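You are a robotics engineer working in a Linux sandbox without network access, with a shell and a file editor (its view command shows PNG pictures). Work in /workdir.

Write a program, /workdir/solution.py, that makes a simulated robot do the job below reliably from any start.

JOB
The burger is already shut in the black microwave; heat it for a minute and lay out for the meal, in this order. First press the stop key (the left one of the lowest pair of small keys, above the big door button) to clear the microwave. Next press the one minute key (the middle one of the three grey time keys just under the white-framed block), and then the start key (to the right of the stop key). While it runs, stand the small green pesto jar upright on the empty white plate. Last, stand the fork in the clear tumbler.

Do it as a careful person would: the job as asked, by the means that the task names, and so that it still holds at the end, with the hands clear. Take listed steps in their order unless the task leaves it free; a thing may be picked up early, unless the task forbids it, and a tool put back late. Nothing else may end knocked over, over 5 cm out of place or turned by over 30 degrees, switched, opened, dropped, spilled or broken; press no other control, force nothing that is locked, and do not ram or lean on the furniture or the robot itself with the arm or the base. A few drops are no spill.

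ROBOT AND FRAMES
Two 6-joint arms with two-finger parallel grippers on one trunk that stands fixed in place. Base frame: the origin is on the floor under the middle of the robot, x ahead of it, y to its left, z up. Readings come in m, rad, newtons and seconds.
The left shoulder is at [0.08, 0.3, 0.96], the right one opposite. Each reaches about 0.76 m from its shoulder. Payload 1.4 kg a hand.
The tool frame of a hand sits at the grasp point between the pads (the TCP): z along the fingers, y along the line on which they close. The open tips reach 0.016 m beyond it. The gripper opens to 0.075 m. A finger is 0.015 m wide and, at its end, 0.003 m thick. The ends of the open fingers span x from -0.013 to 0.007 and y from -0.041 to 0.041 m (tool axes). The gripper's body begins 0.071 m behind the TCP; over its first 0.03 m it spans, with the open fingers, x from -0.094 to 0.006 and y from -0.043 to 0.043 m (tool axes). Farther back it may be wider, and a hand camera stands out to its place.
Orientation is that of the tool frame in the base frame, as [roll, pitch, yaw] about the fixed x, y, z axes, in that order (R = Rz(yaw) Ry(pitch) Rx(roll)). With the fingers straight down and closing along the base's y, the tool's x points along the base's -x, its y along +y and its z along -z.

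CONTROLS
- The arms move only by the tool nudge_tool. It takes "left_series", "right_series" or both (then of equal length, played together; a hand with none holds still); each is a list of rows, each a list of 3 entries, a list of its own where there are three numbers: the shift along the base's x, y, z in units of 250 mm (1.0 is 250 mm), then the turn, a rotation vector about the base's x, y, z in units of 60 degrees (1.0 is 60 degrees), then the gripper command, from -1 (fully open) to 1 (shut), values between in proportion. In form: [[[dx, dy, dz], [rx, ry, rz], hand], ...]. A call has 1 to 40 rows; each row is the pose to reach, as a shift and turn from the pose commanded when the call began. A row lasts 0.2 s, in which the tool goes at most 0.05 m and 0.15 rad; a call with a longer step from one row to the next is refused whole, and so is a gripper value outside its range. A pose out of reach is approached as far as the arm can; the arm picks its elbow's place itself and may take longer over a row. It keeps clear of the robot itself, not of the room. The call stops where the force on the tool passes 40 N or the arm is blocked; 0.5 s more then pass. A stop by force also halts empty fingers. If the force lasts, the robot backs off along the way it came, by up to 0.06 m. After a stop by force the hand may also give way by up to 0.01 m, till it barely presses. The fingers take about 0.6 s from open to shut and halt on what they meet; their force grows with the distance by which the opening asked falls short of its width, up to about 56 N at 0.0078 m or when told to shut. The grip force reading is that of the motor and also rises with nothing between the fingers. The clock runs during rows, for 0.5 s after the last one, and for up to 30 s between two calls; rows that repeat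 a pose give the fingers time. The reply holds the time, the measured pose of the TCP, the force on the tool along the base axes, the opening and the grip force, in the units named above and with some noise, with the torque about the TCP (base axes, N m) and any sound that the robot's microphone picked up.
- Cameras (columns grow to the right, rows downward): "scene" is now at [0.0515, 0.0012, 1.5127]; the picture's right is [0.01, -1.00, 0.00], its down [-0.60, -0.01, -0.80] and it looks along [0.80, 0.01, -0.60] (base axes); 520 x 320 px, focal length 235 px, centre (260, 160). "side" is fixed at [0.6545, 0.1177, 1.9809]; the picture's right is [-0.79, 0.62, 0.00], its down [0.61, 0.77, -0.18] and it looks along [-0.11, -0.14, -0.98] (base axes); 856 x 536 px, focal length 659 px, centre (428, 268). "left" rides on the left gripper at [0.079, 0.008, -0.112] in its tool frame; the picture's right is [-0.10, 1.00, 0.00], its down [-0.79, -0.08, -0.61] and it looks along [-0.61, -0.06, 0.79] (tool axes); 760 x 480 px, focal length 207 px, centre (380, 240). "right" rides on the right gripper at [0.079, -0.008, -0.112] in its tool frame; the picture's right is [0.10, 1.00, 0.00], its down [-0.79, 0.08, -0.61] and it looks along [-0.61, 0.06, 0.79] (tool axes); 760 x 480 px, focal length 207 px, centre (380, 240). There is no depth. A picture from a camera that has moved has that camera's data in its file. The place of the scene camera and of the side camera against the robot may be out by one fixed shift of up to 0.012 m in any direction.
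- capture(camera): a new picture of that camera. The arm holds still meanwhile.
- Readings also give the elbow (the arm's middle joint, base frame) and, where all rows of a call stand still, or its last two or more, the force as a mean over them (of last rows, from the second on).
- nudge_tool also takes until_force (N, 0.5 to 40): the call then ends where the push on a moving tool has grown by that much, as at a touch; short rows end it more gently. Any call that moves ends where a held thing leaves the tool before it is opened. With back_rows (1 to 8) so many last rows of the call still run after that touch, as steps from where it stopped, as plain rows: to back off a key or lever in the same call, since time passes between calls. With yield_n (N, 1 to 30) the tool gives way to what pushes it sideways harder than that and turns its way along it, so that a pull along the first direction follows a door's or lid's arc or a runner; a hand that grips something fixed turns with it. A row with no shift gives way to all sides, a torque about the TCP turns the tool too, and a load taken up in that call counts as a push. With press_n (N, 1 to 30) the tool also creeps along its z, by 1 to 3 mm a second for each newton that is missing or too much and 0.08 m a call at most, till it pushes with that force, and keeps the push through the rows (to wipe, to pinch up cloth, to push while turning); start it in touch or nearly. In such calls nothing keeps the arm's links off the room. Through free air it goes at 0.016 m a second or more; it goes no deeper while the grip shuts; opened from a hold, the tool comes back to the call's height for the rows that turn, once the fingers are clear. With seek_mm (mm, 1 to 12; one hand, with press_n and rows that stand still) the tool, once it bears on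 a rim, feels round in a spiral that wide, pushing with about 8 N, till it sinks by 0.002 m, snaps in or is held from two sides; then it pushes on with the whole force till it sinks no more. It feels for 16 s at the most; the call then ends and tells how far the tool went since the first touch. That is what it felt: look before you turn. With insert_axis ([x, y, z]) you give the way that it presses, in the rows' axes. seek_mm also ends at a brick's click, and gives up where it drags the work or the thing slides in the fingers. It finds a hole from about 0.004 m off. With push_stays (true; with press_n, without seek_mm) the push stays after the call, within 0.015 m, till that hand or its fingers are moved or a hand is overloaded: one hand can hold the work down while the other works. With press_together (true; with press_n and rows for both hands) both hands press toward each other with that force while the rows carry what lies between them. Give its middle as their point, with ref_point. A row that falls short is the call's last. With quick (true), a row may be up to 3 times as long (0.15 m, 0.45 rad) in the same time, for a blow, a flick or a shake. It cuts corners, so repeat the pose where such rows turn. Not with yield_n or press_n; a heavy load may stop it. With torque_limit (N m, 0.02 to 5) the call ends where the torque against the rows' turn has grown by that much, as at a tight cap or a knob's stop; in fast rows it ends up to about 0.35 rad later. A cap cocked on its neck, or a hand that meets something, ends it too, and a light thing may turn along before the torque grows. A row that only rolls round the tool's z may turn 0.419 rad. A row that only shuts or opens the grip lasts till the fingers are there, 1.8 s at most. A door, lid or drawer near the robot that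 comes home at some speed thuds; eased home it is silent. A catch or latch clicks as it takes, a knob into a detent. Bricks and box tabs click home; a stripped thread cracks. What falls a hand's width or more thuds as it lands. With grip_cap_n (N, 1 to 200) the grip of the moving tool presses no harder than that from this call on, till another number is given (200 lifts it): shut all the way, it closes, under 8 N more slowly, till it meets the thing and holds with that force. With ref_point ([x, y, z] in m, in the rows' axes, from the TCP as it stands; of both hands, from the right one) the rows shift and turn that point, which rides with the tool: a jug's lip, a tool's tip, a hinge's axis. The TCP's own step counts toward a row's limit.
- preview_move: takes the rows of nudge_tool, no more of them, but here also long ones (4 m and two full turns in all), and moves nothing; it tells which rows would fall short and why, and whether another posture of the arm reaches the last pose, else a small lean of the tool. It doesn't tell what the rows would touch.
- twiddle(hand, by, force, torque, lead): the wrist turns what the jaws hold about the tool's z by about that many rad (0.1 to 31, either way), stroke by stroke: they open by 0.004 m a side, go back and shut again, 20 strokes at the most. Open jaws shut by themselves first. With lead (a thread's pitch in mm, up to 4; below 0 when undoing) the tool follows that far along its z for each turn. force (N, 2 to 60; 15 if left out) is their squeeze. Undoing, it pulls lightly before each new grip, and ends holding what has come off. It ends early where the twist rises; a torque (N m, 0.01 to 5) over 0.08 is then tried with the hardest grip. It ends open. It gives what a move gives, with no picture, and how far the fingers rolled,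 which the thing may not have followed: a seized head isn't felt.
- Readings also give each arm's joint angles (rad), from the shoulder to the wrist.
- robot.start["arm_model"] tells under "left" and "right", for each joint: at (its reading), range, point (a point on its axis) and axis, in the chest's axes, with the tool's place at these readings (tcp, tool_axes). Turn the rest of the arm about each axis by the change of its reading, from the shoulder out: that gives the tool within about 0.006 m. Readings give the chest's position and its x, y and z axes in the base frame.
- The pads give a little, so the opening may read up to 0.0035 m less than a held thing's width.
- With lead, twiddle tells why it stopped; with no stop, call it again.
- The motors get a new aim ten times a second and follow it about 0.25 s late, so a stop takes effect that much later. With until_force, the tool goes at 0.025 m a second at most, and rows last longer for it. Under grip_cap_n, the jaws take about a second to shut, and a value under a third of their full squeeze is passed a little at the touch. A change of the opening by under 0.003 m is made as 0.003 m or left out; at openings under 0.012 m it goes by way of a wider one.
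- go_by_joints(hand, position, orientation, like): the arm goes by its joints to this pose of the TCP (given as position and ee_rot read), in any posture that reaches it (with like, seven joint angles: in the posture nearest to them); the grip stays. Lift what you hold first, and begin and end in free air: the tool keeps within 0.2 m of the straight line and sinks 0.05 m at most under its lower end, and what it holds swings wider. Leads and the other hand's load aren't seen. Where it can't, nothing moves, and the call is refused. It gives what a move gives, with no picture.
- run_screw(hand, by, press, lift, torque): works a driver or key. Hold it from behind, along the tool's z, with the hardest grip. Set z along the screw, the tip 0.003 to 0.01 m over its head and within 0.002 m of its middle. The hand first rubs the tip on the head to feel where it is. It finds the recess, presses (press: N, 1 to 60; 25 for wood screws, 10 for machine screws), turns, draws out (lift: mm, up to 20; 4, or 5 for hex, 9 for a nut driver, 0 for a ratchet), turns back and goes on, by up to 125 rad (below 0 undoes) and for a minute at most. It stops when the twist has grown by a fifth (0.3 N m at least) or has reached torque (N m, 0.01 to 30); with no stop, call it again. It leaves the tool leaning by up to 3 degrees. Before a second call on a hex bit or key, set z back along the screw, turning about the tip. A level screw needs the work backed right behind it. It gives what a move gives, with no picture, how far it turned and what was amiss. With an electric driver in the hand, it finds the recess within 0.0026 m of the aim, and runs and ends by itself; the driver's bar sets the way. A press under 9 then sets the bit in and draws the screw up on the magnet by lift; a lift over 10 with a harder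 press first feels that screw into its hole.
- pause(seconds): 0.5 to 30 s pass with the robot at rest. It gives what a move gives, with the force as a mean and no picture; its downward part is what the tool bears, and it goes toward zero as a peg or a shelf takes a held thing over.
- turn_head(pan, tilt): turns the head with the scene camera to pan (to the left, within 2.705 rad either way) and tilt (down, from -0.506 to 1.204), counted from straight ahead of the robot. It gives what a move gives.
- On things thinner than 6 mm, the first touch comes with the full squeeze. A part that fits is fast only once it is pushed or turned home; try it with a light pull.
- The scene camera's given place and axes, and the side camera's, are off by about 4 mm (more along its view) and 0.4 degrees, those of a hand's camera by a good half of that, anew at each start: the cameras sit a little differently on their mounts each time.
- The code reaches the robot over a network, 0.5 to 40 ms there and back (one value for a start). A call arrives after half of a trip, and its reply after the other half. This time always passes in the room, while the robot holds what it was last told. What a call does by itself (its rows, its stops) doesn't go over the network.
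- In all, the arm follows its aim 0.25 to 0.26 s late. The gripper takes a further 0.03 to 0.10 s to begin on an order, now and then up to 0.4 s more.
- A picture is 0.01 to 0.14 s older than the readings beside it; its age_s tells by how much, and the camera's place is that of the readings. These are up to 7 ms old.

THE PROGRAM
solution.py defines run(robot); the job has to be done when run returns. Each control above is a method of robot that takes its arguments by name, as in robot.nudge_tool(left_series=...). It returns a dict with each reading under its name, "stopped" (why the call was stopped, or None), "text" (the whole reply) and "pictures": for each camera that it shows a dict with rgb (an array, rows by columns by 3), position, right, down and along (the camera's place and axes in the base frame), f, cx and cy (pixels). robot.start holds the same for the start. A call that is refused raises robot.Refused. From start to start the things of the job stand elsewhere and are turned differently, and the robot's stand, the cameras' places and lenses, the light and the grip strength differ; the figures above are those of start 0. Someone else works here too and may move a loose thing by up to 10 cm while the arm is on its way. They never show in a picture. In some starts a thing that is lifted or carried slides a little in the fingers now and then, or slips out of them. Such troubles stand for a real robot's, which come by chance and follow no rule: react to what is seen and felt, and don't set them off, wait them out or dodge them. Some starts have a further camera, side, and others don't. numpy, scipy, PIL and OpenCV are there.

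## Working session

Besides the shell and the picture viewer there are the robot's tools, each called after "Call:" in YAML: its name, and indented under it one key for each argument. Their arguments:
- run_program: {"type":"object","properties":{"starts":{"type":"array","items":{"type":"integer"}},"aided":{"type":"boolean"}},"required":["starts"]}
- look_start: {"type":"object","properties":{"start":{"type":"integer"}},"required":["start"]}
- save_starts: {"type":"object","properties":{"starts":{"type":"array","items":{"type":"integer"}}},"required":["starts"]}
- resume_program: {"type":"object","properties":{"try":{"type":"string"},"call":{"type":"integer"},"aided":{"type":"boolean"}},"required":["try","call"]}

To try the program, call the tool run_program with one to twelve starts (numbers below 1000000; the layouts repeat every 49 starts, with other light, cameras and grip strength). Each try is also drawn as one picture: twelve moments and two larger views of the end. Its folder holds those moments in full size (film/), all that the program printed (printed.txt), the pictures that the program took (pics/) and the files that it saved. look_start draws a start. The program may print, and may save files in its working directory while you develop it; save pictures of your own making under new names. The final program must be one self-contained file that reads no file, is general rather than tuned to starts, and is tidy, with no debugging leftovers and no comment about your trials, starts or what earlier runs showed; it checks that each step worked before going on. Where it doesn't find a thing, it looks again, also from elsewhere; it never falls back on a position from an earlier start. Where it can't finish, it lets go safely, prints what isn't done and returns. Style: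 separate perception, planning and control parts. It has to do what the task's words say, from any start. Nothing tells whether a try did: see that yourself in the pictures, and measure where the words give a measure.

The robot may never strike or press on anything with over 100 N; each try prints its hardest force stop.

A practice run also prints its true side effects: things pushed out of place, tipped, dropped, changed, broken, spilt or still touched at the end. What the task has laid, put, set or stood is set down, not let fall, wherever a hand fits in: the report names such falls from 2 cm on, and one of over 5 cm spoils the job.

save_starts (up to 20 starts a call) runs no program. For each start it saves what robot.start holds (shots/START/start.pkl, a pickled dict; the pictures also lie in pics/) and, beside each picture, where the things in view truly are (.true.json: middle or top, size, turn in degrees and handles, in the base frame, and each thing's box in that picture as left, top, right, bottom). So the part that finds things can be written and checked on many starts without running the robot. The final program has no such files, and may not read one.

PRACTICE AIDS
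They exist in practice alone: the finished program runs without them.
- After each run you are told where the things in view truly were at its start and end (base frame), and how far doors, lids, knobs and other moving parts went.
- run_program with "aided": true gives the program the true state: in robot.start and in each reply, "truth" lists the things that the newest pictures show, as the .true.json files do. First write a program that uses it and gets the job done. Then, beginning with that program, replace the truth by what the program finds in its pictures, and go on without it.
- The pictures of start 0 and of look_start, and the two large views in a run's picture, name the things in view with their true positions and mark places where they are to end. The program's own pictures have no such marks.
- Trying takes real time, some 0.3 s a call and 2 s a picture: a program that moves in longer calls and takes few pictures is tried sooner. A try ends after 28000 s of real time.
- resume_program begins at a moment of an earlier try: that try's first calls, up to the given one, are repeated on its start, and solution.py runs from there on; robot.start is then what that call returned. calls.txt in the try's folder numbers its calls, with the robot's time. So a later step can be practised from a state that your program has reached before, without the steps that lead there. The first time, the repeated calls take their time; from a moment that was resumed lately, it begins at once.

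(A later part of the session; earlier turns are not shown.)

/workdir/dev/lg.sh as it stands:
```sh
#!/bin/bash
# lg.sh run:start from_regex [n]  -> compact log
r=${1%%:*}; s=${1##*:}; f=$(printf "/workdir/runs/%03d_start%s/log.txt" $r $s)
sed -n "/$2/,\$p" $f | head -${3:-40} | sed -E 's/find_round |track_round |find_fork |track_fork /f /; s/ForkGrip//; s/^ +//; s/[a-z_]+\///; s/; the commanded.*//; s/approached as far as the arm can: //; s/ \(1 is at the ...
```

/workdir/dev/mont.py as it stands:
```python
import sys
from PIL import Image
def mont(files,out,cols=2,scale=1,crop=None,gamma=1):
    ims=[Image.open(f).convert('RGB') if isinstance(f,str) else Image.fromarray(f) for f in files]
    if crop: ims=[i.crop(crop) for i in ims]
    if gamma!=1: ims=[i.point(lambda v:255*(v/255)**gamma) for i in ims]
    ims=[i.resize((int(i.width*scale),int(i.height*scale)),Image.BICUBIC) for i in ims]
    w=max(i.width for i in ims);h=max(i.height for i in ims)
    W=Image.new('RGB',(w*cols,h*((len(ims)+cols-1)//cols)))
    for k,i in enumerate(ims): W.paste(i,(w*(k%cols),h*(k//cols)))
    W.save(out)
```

```bash
cd /workdir; grep -h "leant" runs/013_start134/log.txt | cut -c1-40,95-150 | tail -4; dev/lg.sh 13:100 'plan_fork_grip' 24 | cut -c1-120; for s in 98 99 100 110 124 131 134 145; do echo "$s: $(grep -h "find_held_fork\|find_standing" runs/013_start$s/log.txt | sed -E 's/^ +#[0-9]+ find_[a-z]+_fork //' | tr '\n' ';')"; done
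```

```text
18.4 withdraw/steer R n3 d(-50.8 32.0 0.ht wrist leant on something, up to 6 N stops so far: 1
27.9 press/push R n6 d(116.1 24.9 -128.3 wrist leant on something, up to 9 N stops so far: 1
30.0 press/push R n1 d(5.2 0.1 -6.4) p(7arm leant on something, up to 5 N stops so far: 1
31.0 press/push R n1 d(-19.6 14.7 4.8) parm leant on something, up to 5 N stops so far: 1
#30 plan_fork_grip (tines_down=False, tilt=20, lean=0)
65 travel L n3 d(25 -7 -93) p(390 214 1020) F(1 1 3) w32 lag4
#31 f left fork 0.88 (453 192 900) h342 err(11 -0) 1
#31 f left fork 0.64 (480 183 900) h342 err(38 -9) 1
#31 f left fork 0.87 (471 185 900) h343 err(29 -7) 2
68 steer L n4 d(46 -17 -56) p(433 198 960) F(-4 2 -1) w32 lag0
#32 f left fork 0.90 (456 188 900) h342 err(14 -4) 1
#32 f left fork 0.31 (459 243 900) h342 err(17 51) 1
#32 f left fork 0.42 (459 244 900) h346 err(17 52) 5
71 steer L n2 d(21 -10 -25) p(454 189 936) F(-6 1 -1) w32 lag0
#33 f left fork 0.91 (457 186 900) h341 err(15 -6) -0
#33 f left fork 0.35 (555 235 900) h186 err(113 43) -155
#33 f left fork 0.40 (562 229 900) h176 err(120 37) -165
74 steer L n1 d(5 -4 -9) p(461 185 926) F(-8 2 -2) w32 lag1
75 lower L n1 d(0 0 -6) p(465 183 925) F(-0 1 2) w32 lag5
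75 lower L n1 d(0 0 -6) p(464 183 920) F(-1 0 1) w32 lag6
76 lower L n1 d(0 0 -6) p(464 183 917) F(4 -1 7) w32 lag10
77 lower L n1 d(0 0 -6) p(464 183 917) F(4 -1 10) w32 lag16
78 set_fingers L n2 d(0 0 0) p(468 187 917) F(3 0 8) w15 lag15
TRUE fork (449 196 911) y -19 tilt 0 [0.9, 0.922]
PRINT Setback: the fingers did not close on the thing.
79 set_fingers L n2 d(0 0 0) p(468 187 917) F(4 0 6) w15 lag15
80 steer L n3 d(-21 6 55) p(440 191 950) F(6 -0 -0) w6 lag-7
TRUE fork (437 194 941) y -19 tilt 1 [0.929, 0.954]
98: 0.95 mid(11 -0 16) was(11 -0 13) rot(0 -15 -2);0.96 mid(8 0 13) was(11 -0 13) rot(-1 -1 0);0.74;
99: 0.92 mid(35 0 -0) was(32 0 -3) rot(-0 3 -0);0.92 mid(33 0 -2) was(32 0 -3) rot(-0 -2 -1);0.79;
100: 0.92 mid(7 -0 20) was(10 -0 16) rot(1 -21 -1);0.93 mid(8 0 17) was(10 -0 16) rot(-0 -3 0);0.79;
110: 0.85 mid(30 -0 23) was(33 -1 16) rot(0 -14 0);0.90 mid(34 -1 22) was(33 -1 16) rot(1 -11 -1);0.79;
124: 0.86 mid(35 -0 14) was(33 -0 16) rot(-0 1 -0);0.88 mid(33 -0 17) was(33 -0 16) rot(1 -0 -0);0.73;
131: 0.75 mid(34 -0 23) was(33 -0 16) rot(-1 -5 0);0.84 mid(37 -2 18) was(33 -0 16) rot(1 -9 2);0.76;
134: 0.75 mid(36 -1 13) was(34 0 7) rot(2 -11 -1);0.70 mid(37 -2 19) was(34 0 7) rot(2 -5 1);0.77;
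145: 0.87 mid(1 -1 20) was(11 0 14) rot(2 -32 -1);0.88 mid(8 -1 21) was(11 0 14) rot(1 -21 -1);0.77;
```

```bash
cd /workdir; for s in 98 99 100 110 124 131 134 145; do echo "$s $(grep -h plan_fork_grip runs/013_start$s/log.txt | tail -1 | sed -E 's/.*down=//') $(grep -E " L n.* in\(" runs/013_start$s/log.txt | sed -E 's/.* in(\(.*\)) tilt([^ ]*).*/\1\2/' | sed -n '1p;2p;4p;$p' | tr '\n' ' ')  JAR $(grep -E " R n.* in\(" runs/013_start$s/log.txt | sed -E 's/.* in(\(.*\)) tilt([^ ]*).*/\1\2/' | sed -n '1p;$p' | tr '\n' ' ')"; done; dev/lg.sh 13:99 'find_held_fork' 17 | cut -c1-130
```

```text
98 False, tilt=15, lean=0) (5 3 3)2/p76 (1 0 -3)28/p45 (-6 -0 -6)60/p13 (-6 -1 -6)62/p11   JAR (8 -1 -4)5/p41 (9 -3 -4)2/p39 
99 True, tilt=30, lean=0) (28 -2 -11)2/p61 (27 -1 -14)13/p46 (23 -2 -16)58/p1 (22 -1 -16)61/p-2   JAR (14 4 -10)5/p41 (13 5 -9)2/p39 
100 False, tilt=0, lean=0) (5 1 10)2/p89 (7 -1 9)46/p46 (8 2 10)66/p25 (8 2 9)68/p24   JAR (13 2 -6)5/p41 (17 6 -7)3/p40 
110 True, tilt=0, lean=-5) (34 5 7)1/p86 (38 1 8)44/p46 (42 4 10)76/p14 (40 1 9)80/p9   JAR (14 1 -9)5/p41 (15 1 -9)2/p38 
124 True, tilt=0, lean=0) (36 -6 6)2/p89 (39 -2 5)43/p46 (41 1 5)76/p13 (41 1 6)77/p12   JAR (6 -1 -1)6/p41 (50 -11 12)17/p26 
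131 True, tilt=0, lean=0) (38 -4 7)2/p89 (38 -3 1)42/p46 (38 -0 0)74/p14 (38 -0 0)76/p12   JAR (5 0 -4)5/p41 (6 -4 -5)5/p41 
134 True, tilt=15, lean=0) (41 -7 -6)2/p77 (39 -7 -10)28/p47 (34 -5 -12)72/p2 (33 -6 -11)76/p-1   JAR (14 -1 -4)6/p41 (16 -0 -4)3/p37 
145 False, tilt=10, lean=0) (5 -1 6)1/p80 (7 2 5)33/p46 (8 1 6)66/p13 (7 0 7)68/p11   JAR (8 -3 -2)5/p42 (10 -8 -5)4/p40 
#49 find_held_fork 0.92 mid(35 0 -0) was(32 0 -3) rot(-0 3 -0)
102 place_fork L n6 d(123 -56 22) p(553 313 1138) F(1 -0 4) w8 lag1 in(23 -2 -16) tilt58/p1
103 steer L n1 d(1 -1 -18) p(555 311 1118) F(1 0 3) w8 lag-1 in(23 -2 -16) tilt58/p1
#50 find_held_fork 0.92 mid(33 0 -2) was(32 0 -3) rot(-0 -2 -1)
#51 f scene tumbler 0.31 (502 296 900) err(5 -15)
104 steer L n3 d(0 0 -45) p(555 310 1073) F(1 2 3) w8 lag0 in(23 -1 -16) tilt58/p1
105 steer L n3 d(-23 -0 -35) p(534 310 1034) F(4 1 0) w8 lag-3 in(23 -1 -17) tilt58/p1
TRUE tumbler (487 306 946) y 90 tilt 0 [0.9, 0.992]
107 lower L n3 d(0 0 -13) p(533 310 1027) F(-0 1 1) w8 lag2 in(22 -1 -16) tilt58/p0
107 lower L n1 d(0 0 -6) p(534 310 1021) F(-0 1 2) w8 lag3 in(22 -1 -16) tilt58/p0
108 lower L n1 d(0 0 -6) p(533 310 1017) F(1 2 4) w8 lag4 in(22 -1 -16) tilt59/p-0
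109 lower L n1 d(0 0 -6) p(534 310 1014) F(-0 1 4) w8 lag7 in(22 -1 -16) tilt59/p-1
109 lower L n1 d(0 0 -6) p(535 310 1015) F(-2 1 4) w8 lag14 in(22 -1 -16) tilt61/p-2
#52 f scene tumbler 0.26 (493 290 900) err(6 -16)
111 set_fingers L n2 d(0 0 0) p(536 309 1010) F(1 1 2) w50 lag10
TRUE fork (518 310 990) y -172 tilt 58 [0.902, 1.078]
112 place_fork L n5 d(-121 -1 92) p(413 307 1090) F(0 0 -4) w50 lag-4
```

```bash
cd /workdir; dev/lg.sh 13:124 'set_fingers R' 17 | cut -c1-150; for s in 98 99 100 110 124 131 134 145; do echo "$s: $(grep -h "right sto jar\|left sto jar" runs/013_start$s/log.txt | sed -E 's/.*jar ([0-9.]+) .*err/\1/' | tr '\n' ' ')"; done
```

```text
41 set_fingers R n2 d(0 0 0) p(582 -241 945) F(-5 -2 0) w57 lag2
43 steer R n5 d(0 0 60) p(574 -243 971) F(-4 -1 -6) w57 lag-33 in(6 -1 -1) tilt6/p41
44 steer R n1 d(7 2 14) p(584 -240 1002) F(-6 -2 -4) w57 lag-17 in(5 -2 -1) tilt4/p40
44 steer R n1 d(-2 -0 -16) p(579 -242 984) F(0 -1 -2) w57 lag-19 in(6 -1 -2) tilt5/p41
#25 f scene e plate 0.98 (611 -91 900) err(3 -4)
47 steer R n7 d(35 154 2) p(626 -90 1005) F(-6 -3 1) w50 lag0 in(48 -10 24) tilt14/p37
#26 f right e plate 0.93 (610 -85 900) err(2 2)
48 steer R n2 d(-11 9 -34) p(628 -81 1005) F(5 -0 9) w50 lag34 in(49 -12 23) tilt11/p32
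49 lower R n3 d(0 0 -16) p(636 -78 1004) F(6 1 8) w50 lag50 in(50 -12 17) tilt15/p28
50 lower R n3 d(0 0 -16) p(641 -77 1004) F(2 -2 7) w50 lag65 in(50 -11 12) tilt17/p26
52 set_fingers R n2 d(0 0 0) p(627 -80 966) F(-3 -3 2) w75 lag28
TRUE green pesto jar (620 -98 949) y 51 tilt 0 [0.906, 0.992]
53 place_jar R n6 d(-90 -41 145) p(527 -117 1079) F(0 0 -3) w75 lag-5
TRUE green pesto jar (614 -98 949) y 35 tilt 0 [0.906, 0.992]
#27 f right sto jar 0.83 (619 -93 909) err(5 5)
#27 f right e plate 0.70 (605 -82 900) err(-3 5)
56 park R n8 d(-224 -213 115) p(300 -332 1203) F(1 5 4) w75 lag3
98: 0.76(3 0) 0.58(-1 -3) 0.46(1 -3) 0.85(6 0) 
99: 0.74(4 1) 0.66(10 1) 0.64(9 -1) 0.81(5 -1) 
100: 0.80(7 -3) 0.67(7 -5) 0.64(5 -2) 0.73(8 -6) 
110: 0.73(17 6) 0.66(10 1) 0.59(8 2) 0.81(4 3) 
124: 0.73(7 2) 0.62(-1 1) 0.59(-2 2) 0.83(5 5) 
131: 0.73(5 -3) 0.73(4 1) 0.70(1 1) 0.82(2 5) 
134: 0.78(12 -1) 0.75(4 -3) 0.67(-0 1) 0.80(5 -3) 
145: 0.86(4 -1) 0.80(4 3) 0.56(-1 4) 0.83(6 9) 
```

```bash
cd /workdir; for s in 98 99 100 110 131 134 145; do echo "$s J: $(grep -A12 -m1 "right e plate" runs/013_start$s/log.txt | grep -E "R n.* in\(" | sed -E 's/.* p\([^ ]* [^ ]* ([0-9]*).[0-9]\) F\([^ ]* [^ ]* ([^)]*)\) w[0-9]* lag([^ ]*) .*/\1:\3(\2)/' | tr '\n' ' ')  T: $(grep -E "take_fork/lower" runs/013_start$s/log.txt | tail -4| sed -E 's/.* p\([^ ]* [^ ]* ([0-9]*).[0-9]\) F\([^ ]* [^ ]* ([^)]*)\) w[0-9]* lag([^ ]*).*/\1:\3(\2)/' | tr '\n' ' ') F: $(grep -E "place_fork/lower" runs/013_start$s/log.txt | sed -E 's/.* p\([^ ]* [^ ]* ([0-9]*).[0-9]\) F\([^ ]* [^ ]* ([^)]*)\) w[0-9]* lag([^ ]*).*/\1:\3(\2)/' | tr '\n' ' ')"; done; cd dev; python show.py 2 0.6 13:124 24 26 13:98 26 25
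```

```text
98 J: 967:-25(-5) 970:-16(-0) 960:-18(-1) 955:-17(-0) 954:-12(-0) 954:-6(2)   T: 920:5(2) 916:6(3) 914:11(8) 914:16(8)  F: 1021:-0(3) 1015:1(3) 1009:1(2) 1003:1(1) 997:1(2) 994:3(2) 995:10(3) 
99 J: 972:-25(-4) 972:-15(-1) 961:-17(-1) 955:-17(-0) 954:-11(1) 954:-6(1)   T: 917:4(2) 915:8(4) 914:13(7)  F: 1027:2(1) 1021:3(2) 1017:4(4) 1014:7(4) 1015:14(4) 
100 J: 959:-32(-0) 958:-27(-1) 958:-21(0)   T: 919:2(0) 916:5(3) 915:10(7) 915:16(10)  F: 1025:-6(1) 1019:-6(0) 1016:-3(2) 1016:3(2) 
110 J: 979:-16(1) 961:-18(-0) 957:-16(0) 957:-11(1) 956:-5(1)   T: 919:-2(0) 917:2(3) 917:8(4)  F: 1047:-7(1) 1047:-1(1) 1047:6(2) 1048:12(2) 1048:18(3) 1048:24(4) 
131 J: 962:-31(-2) 960:-27(-1) 957:-24(-3) 954:-22(-2)   T: 923:2(1) 918:3(2) 917:9(7) 917:15(10)  F: 1049:-2(1) 1045:2(2) 
134 J: 980:-25(-1) 965:-24(-0) 961:-22(0) 960:-17(-0) 960:-12(1)   T: 924:-1(1) 917:-2(2) 915:1(5) 914:7(8)  F: 1040:-2(2) 1037:1(2) 1038:8(3) 
145 J: 970:7(-6) 970:14(-0) 963:14(-0) 958:14(-1) 956:18(0) 956:24(3)   T: 919:-0(2) 917:4(3) 917:10(7)  F: 1023:0(2) 1016:-0(2) 1013:3(1) 1014:10(3) 
```

View /workdir/m1.png

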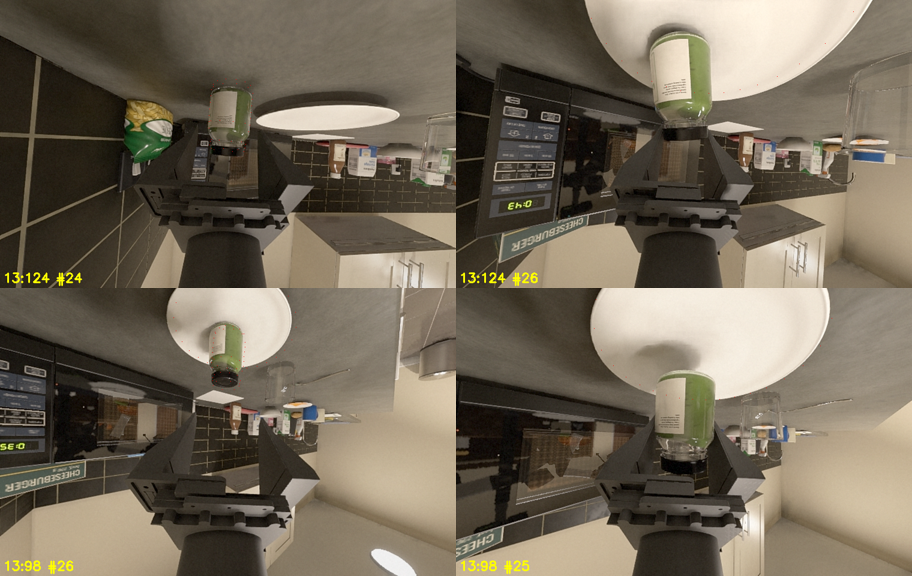

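```bash
cd /workdir; wc -l src/*.py; cat src/a_head.py; cat src/d_plan.py
```

```text
   87 src/a_head.py
  436 src/b_things.py
  148 src/c_panel.py
  268 src/d_plan.py
  520 src/e_control.py
 1459 total
"""Heat the burger for a minute, stand the pesto jar on the plate and the fork in the tumbler.

The file has four parts: geometry, perception (pictures to places), planning (places to hand
poses and paths) and control (the moves, and the steps of the job with their checks).
Lengths are in metres unless a name or comment says mm; headings and pitches are in degrees.
"""
from contextlib import suppress
from dataclasses import dataclass, replace
from functools import cache, cached_property
from itertools import product
from typing import NamedTuple

import cv2
import numpy as np
from scipy.optimize import least_squares
from scipy.spatial.transform import Rotation

# ======================================================================================
# Geometry
# ======================================================================================

UP = np.array([0.0, 0.0, 1.0])
COUNTER = 0.90          # height of the counter top
PLATE_FLOOR = 0.009     # of the plate's flat middle, over the counter
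TUMBLER_FLOOR = 0.008
TUMBLER_RIM = 0.092
FINGERTIP = 0.016       # beyond the TCP
FULL_OPENING = 0.075


def turn(vector):
    return Rotation.from_rotvec(vector).as_matrix()


def turn_between(first, second):
    return Rotation.from_matrix(second @ np.swapaxes(first, -1, -2)).as_rotvec()


def level(heading):
    """The level unit vector with this heading."""
    return np.array([np.cos(np.radians(heading)), np.sin(np.radians(heading)), 0.0])


def heading_of(vector):
    return np.degrees(np.arctan2(vector[..., 1], vector[..., 0]))


def at_height(place, z):
    return np.array([place[0], place[1], z])


def apart(first, second):
    """Distance as seen from above."""
    return np.linalg.norm((first - second)[..., :2], axis=-1)


def tool_axes(heading, pitch, roll=0.0):
    """Fingers toward the heading and pitched down; at roll 0 the camera is under them."""
    return Rotation.from_euler("ZYZ", [heading, 90 + pitch, roll], degrees=True).as_matrix()


class Pose(NamedTuple):
    position: np.ndarray
    axes: np.ndarray

    def shifted(self, shift):
        return Pose(self.position + shift, self.axes)

    def backed(self, distance):
        """Drawn back along the fingers."""
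        return self.shifted(-distance * self.axes[:, 2])

    def carry(self, points):
        """Points given in tool axes, in the base frame."""
        return self.position + points @ self.axes.T

    def local(self, points):
        return (points - self.position) @ self.axes

    def then(self, other):
        """The pose that is `other` as seen from this one."""
        return Pose(self.carry(other.position), self.axes @ other.axes)

    def seen_from(self, other):
        return Pose(other.local(self.position), other.axes.T @ self.axes)


# ======================================================================================
# Planning
# ======================================================================================

class Setback(Exception):
    """Something didn't go as planned; the step may start over."""


class Kinematics:
    """One arm's six moving joints, for reach checks and for paths that are straight in the joints."""
    JOINTS = [0, 1, 3, 4, 5, 6]

    def __init__(self, start, side):
        model, chest = start["arm_model"][side], np.array(start["chest position"])
        self.zero, self.limits, points, axes = (np.array(model[key], float)[self.JOINTS] for key in ("at", "range", "point", "axis"))
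        self.points, self.axes = points + chest, axes / np.linalg.norm(axes, axis=1, keepdims=True)
        self.tool = Pose(model["tcp"] + chest, Rotation.from_matrix(np.array(model["tool_axes"]).T).as_matrix())

    def forward(self, angles):
        """For rows of joint angles: the TCP, the tool axes, and the joints' points and axes."""
        turned, shift, points, axes = np.tile(np.eye(3), (len(angles), 1, 1)), np.zeros((len(angles), 3)), [], []
        for point, axis, change in zip(self.points, self.axes, (angles - self.zero).T):
            points.append(turned @ point + shift)
            axes.append(turned @ axis)
            turned = turned @ turn(np.outer(change, axis))
            shift = points[-1] - turned @ point
        return turned @ self.tool.position + shift, turned @ self.tool.axes, np.stack(points, 1), np.stack(axes, 1)

    def solve(self, poses):
        """Joint angles for each pose, and whether they reach it with some play left."""
        positions, orientations = (np.array(part) for part in zip(*poses))
        angles = np.tile([0, 0.3, 1.6, 0.3, 1.57, 0], (len(poses), 1))
        for _ in range(25):
            tcp, tool, points, axes = self.forward(angles)
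            error = np.c_[positions - tcp, 0.2 * turn_between(tool, orientations)]
            rates = np.concatenate([np.cross(axes, tcp[:, None] - points), 0.2 * axes], 2)
            step = np.linalg.solve(rates @ rates.transpose(0, 2, 1) + 1e-4 * np.eye(6), rates @ error[..., None])[..., 0]
            step /= np.maximum(1, 2 * np.abs(step).max(axis=1, keepdims=True))
            angles = np.clip(angles + step, *self.limits.T)
        play = np.minimum(angles - self.limits[:, 0], self.limits[:, 1] - angles).min(axis=1)
        return angles, (np.linalg.norm(error, axis=1) < 1e-3) & (play > 0.06) & (angles[:, 2] > 0.5)

    def reaches(self, choices):
        """For each choice, a list of poses, whether all of them are in reach."""
        return self.solve([pose for poses in choices for pose in poses])[1].reshape(len(choices), -1).all(axis=1)

    def heading_to(self, place):
        return heading_of(place - self.points[0])

    def distance_to(self, place):
        return apart(place, self.points[0])

    def wrist(self, poses):
        """Points round the joint at the forearm's end, which the tool's pose alone doesn't fix."""
        ball = np.vstack([arc(52 * np.cos(angle), 52 * np.sin(angle), 13) for angle in (0, -0.6, -1.2)]) / 1000
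        return (self.forward(self.solve(poses)[0])[2][:, 3, None] + ball).reshape(-1, 3)

    def overhead(self, start, end, points):
        """A path that lifts these points of the hand over all loose things, swings across and comes down."""
        first, last = self.solve([start, end])[0]
        raised = np.linspace(first, last, 12)
        for _ in range(3):
            tcp, axes, joints, _ = self.forward(raised)
            lowest = tcp[:, 2] + (axes[:, 2] @ points.T).min(axis=1)
            raised[:, 1] -= np.maximum(0, CLEAR_HEIGHT - lowest) / apart(tcp, joints[:, 1])
        corners = np.vstack([first, raised, last])
        tcp, axes = self.forward(corners)[:2]
        rows = np.r_[0, rows_needed(np.diff(tcp, axis=0), turn_between(axes[:-1], axes[1:]), 0.049).cumsum()]
        marks = np.linspace(0, rows[-1], int(1.05 * rows[-1]) + 2)[1:]
        stops = map(Pose, *self.forward(np.column_stack([np.interp(marks, rows, joint) for joint in corners.T]))[:2])
        return straight(start, *stops, step=0.049)


def rows_needed(shift, turning, step):
    return np.maximum(np.linalg.norm(shift, axis=-1) / step, np.linalg.norm(turning, axis=-1) / 0.149)


def straight(start, *stops, step=0.04):
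    """Poses along straight lines from the start through the stops."""
    path = []
    for begin, end in zip((start, *stops), stops):
        shift, turning = end.position - begin.position, turn_between(begin.axes, end.axes)
        parts = np.linspace(0, 1, int(0.999 * rows_needed(shift, turning, step)) + 2)[1:]
        path += [Pose(begin.position + shift * part, turn(turning * part) @ begin.axes) for part in parts]
    return path


def hand_points(opening):
    """Points on the outside of the fingers, the gripper's body, the camera and the wrist."""
    fingers = [(x, side * (500 * opening + out), z) for side in (-1, 1)
               for x, out, z in ((0, 4, 16), (5, 12, -17), (-25, 12, -17), (6, 22, -55), (-30, 22, -55), (-65, 22, -60))]
    body = list(product((-94, -60, -27, 6), (-43, 0, 43), (-71, -101)))
    camera = list(product((35, 65, 95), (-20, 20), (-98, -126)))
    wrist = [(-44 + x, y, z) for x, y, _ in arc(38, 0, 7) for z in (-150, -200)]
    return np.array(fingers + body + camera + wrist) / 1000


class Obstacle(NamedTuple):
    foot: np.ndarray
    radius: float
    height: float


def swept(poses, opening):
    return np.vstack([pose.carry(hand_points(opening)) for pose in poses])


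def crowding(points, obstacles):
    """The cost of having these points of the robot close to the obstacles."""
    gaps = [(apart(points, foot) - radius, points[:, 2] - foot[2] - height) for foot, radius, height in obstacles]
    return 3000 * max(0.0, 0.025 - min(np.where(np.minimum(*gap) > 0, np.hypot(*gap), np.maximum(*gap)).min() for gap in gaps))


def cheapest(kinematics, choices, what):
    """Of (cost, poses, plan) choices, the plan of the cheapest whose poses are all in reach."""
    choices = sorted(choices, key=lambda choice: choice[0])
    for first in range(0, len(choices), 40):
        batch = choices[first:first + 40]
        reached = kinematics.reaches([poses for _, poses, _ in batch])
        if reached.any():
            return batch[reached.argmax()][2]
    raise Setback(f"{what} is out of reach")


CLEAR_HEIGHT = COUNTER + 0.13
CAMERA = np.array([0.079, 0.0, -0.112])
KEY_TIP = np.array([0.002, 0.0, 0.0165])
JAR_GRIP_HEIGHT = 0.050
JAR_GRIP_DEPTH = 0.008      # the jar's axis lies this far behind the TCP
JAR_LIFT = 0.075 * UP       # as commanded; the soft arm hangs lower
JAR_HULL = np.vstack([arc(31, 0, 9), arc(31, 90, 9)]) / 1000
FORK_HULL = np.vstack([fork_line(-97, 97, 14, side) for side in (-1, 1)]) / 1000
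FORK_OPENING = 0.032


def tip_pose(point, axes):
    return Pose(point - axes @ KEY_TIP, axes)


def key_approach(panel, key, axes):
    """From above to just before a key."""
    u, v = KEYS[key]
    return [tip_pose(panel.point(u, height, -gap), axes) for height, gap in ((min(v, 25), 40), (v - 6, 34), (v, 27))]


def plan_key_axes(kinematics, panel, key, obstacles):
    """The camera goes beside the fingers. These skid least when level, but the wrist has to clear the things."""
    choices = []
    for pitch, swerve in product(range(8, 27, 3), (16, 23, 30)):
        axes = tool_axes(heading_of(panel.axes[2]) - swerve, pitch, 95)
        poses = key_approach(panel, key, axes) + [tip_pose(panel.point(*KEYS[key]), axes)]
        near = crowding(np.vstack([swept(poses, 0), kinematics.wrist(poses)]), obstacles)
        choices.append((pitch + 0.6 * swerve + 0.4 * near, axes))
    return min(choices, key=lambda choice: choice[0])[1]


def key_stroke(start, panel, reach):
    """One push by `reach` mm and back; it rises by as much as pitched fingers would skid down."""
    rise = 17 * -start.axes[2, 2] - 2.3
    marks = [(0, reach - 3), (rise, reach), (rise, reach), (rise + 4, reach - 10), (rise + 10, reach - 20), (rise + 20, reach - 32)]
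    return [start.shifted(np.array([0, -up, inward]) @ panel.axes / 1000) for up, inward in marks]


def plan_overview(kinematics, place):
    """A pose from which the hand's camera shows the counter round this place."""
    choices, outward = [], kinematics.heading_to(place)
    for pitch, distance in product(range(45, 91, 5), (0.34, 0.38)):
        axes = tool_axes(outward, pitch)
        camera = place - distance * tool_axes(outward, pitch - 10)[:, 2]
        pose = Pose(camera - axes @ CAMERA, axes)
        choices.append((abs(pitch - 75) + 100 * (0.38 - distance), [pose], pose))
    return cheapest(kinematics, choices, "a view of the counter")


def jar_pose(foot, axes):
    return Pose(foot + JAR_GRIP_HEIGHT * UP + JAR_GRIP_DEPTH * axes[:, 2], axes)


def jar_overlook(foot, axes):
    return jar_pose(foot, axes).backed(0.13).shifted(0.045 * UP)


def plan_jar_grip(kinematics, jar, plate, obstacles):
    """Tool axes with which the jar can be both taken and stood on the plate."""
    choices, outward = [], kinematics.heading_to(plate)
    for pitch, swerve, short in product((30, 33, 36, 40, 45, 50, 60), (0, -15, 15, -30, 30), (0, 0.012, 0.025)):
        axes = tool_axes(kinematics.heading_to(jar) + swerve, pitch)
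        grip, over_plate = jar_pose(jar, axes), jar_pose(plate - short * level(outward), tool_axes(outward, pitch))
        poses = [grip, jar_overlook(jar, axes), grip.backed(0.09), grip.shifted(JAR_LIFT), over_plate.shifted(JAR_LIFT)]
        cost = abs(pitch - 36) + abs(swerve) + 800 * short + crowding(swept(poses[:3], FULL_OPENING), obstacles)
        choices.append((cost, poses, axes))
    return cheapest(kinematics, choices, "the jar or the plate")


def plan_set_down(kinematics, held, plate, obstacles):
    """The pose that stands the jar, which has the pose `held` in tool axes, in the plate's middle."""
    choices, outward = [], kinematics.heading_to(plate)
    for swerve, short in product((0, -15, 15, -30, 30), (0, 0.006, 0.012, 0.018, 0.025, 0.032)):
        axes = turn(np.radians(outward + swerve - heading_of(held.axes[2])) * UP) @ held.axes.T
        pose = Pose(plate + PLATE_FLOOR * UP - short * level(outward) - axes @ held.position, axes)
        poses = [pose, pose.shifted(JAR_LIFT - PLATE_FLOOR * UP), pose.backed(0.08)]
        choices.append((abs(swerve) + 600 * short + crowding(swept(poses, FULL_OPENING), obstacles), poses, pose))
    return cheapest(kinematics, choices, "the plate")


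@dataclass
class ForkGrip:
    """A way to take the fork; the end on the camera's side will go down into the tumbler."""
    tines_down: bool
    tilt: float     # of the fingers, along the fork and away from its lower end
    lean: float     # of the fingers, across the fork

    @property
    def along(self):
        return -0.033 if self.tines_down else 0.010

    def pose(self, fork):
        """With the fingertips on the counter."""
        low_end = level(fork.heading + (0 if self.tines_down else 180))
        upright = np.c_[low_end, np.cross(-UP, low_end), -UP]
        axes = upright @ Rotation.from_euler("XY", [self.lean, -self.tilt], degrees=True).as_matrix()
        spot = fork.place + self.along * level(fork.heading) + 0.007 * UP
        return Pose(spot - (FINGERTIP - 0.007 / -axes[2, 2]) * axes[:, 2], axes)

    def overlook(self, fork, distance, outward=None):
        """Drawn back so that the camera sees all of the fork; with a heading, raised toward it for reach."""
        pose = self.pose(fork)
        if outward is not None:
            pose = Pose(pose.position, turn(np.radians(12) * level(outward - 90)) @ pose.axes)
        pose = pose.backed(distance)
        x, _, z = pose.local(fork.pose.carry(FORK_HULL)).T
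        return pose.shifted(max(0.0, (x - 0.2 * z - 0.09).max()) * pose.axes[:, 0])


def plan_fork_grip(kinematics, fork, obstacles):
    choices, outward = [], kinematics.heading_to(fork.place)
    for tines_down, tilt, lean in product((True, False), range(-10, 36, 5), range(-30, 31, 5)):
        grip = ForkGrip(tines_down, tilt, lean)
        poses = [grip.pose(fork), grip.pose(fork).backed(0.04), grip.overlook(fork, 0.055), grip.overlook(fork, 0.12, outward)]
        cost = abs(tilt) + 1.5 * abs(lean) + 5 * (not tines_down) + crowding(swept(poses, FORK_OPENING), obstacles)
        choices.append((cost, poses, grip))
    return cheapest(kinematics, choices, "the fork")


def tumbler_overlook(kinematics, tumbler):
    """Beside the tumbler, so that a held fork doesn't hide it."""
    heading = kinematics.heading_to(tumbler)
    return Pose(tumbler + 0.215 * UP - 0.07 * level(heading) + 0.07 * level(heading + 90), tool_axes(heading + 10, 45))


def plan_insertion(kinematics, outline, tumbler, obstacles):
    """Poses for the fork with this outline in tool axes: its end over the tumbler's middle, and on the floor."""
    run = outline[outline[:, 0].argmax()] - outline[outline[:, 0].argmin()]
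    tilt = np.degrees(np.arctan2(-run[2], run[0]))
    choices = []
    for pitch, swerve in product(range(-16, 45, 4), (0, -15, 15, -30, 30)):
        axes = tool_axes(kinematics.heading_to(tumbler) + swerve, pitch)
        hanging = outline @ axes.T
        lowest = hanging[:, 2].min()
        inside, end = hanging[hanging[:, 2] < lowest + TUMBLER_RIM], hanging[hanging[:, 2] < lowest + 0.01]
        entry = Pose(tumbler + TUMBLER_RIM * UP - at_height(end.mean(axis=0), lowest), axes)
        rest = Pose(tumbler + TUMBLER_FLOOR * UP - at_height((inside.min(axis=0) + inside.max(axis=0)) / 2, lowest), axes)
        poses = [rest, entry.shifted(0.05 * UP), rest.backed(0.07)]
        cost = 0.1 * (pitch + tilt - 18) ** 2 + abs(swerve) + crowding(swept(poses, 0.05), [*obstacles, Obstacle(tumbler, 1.0, 0.005)])
        choices.append((cost, poses, (entry, rest)))
    return cheapest(kinematics, choices, "the tumbler")
```

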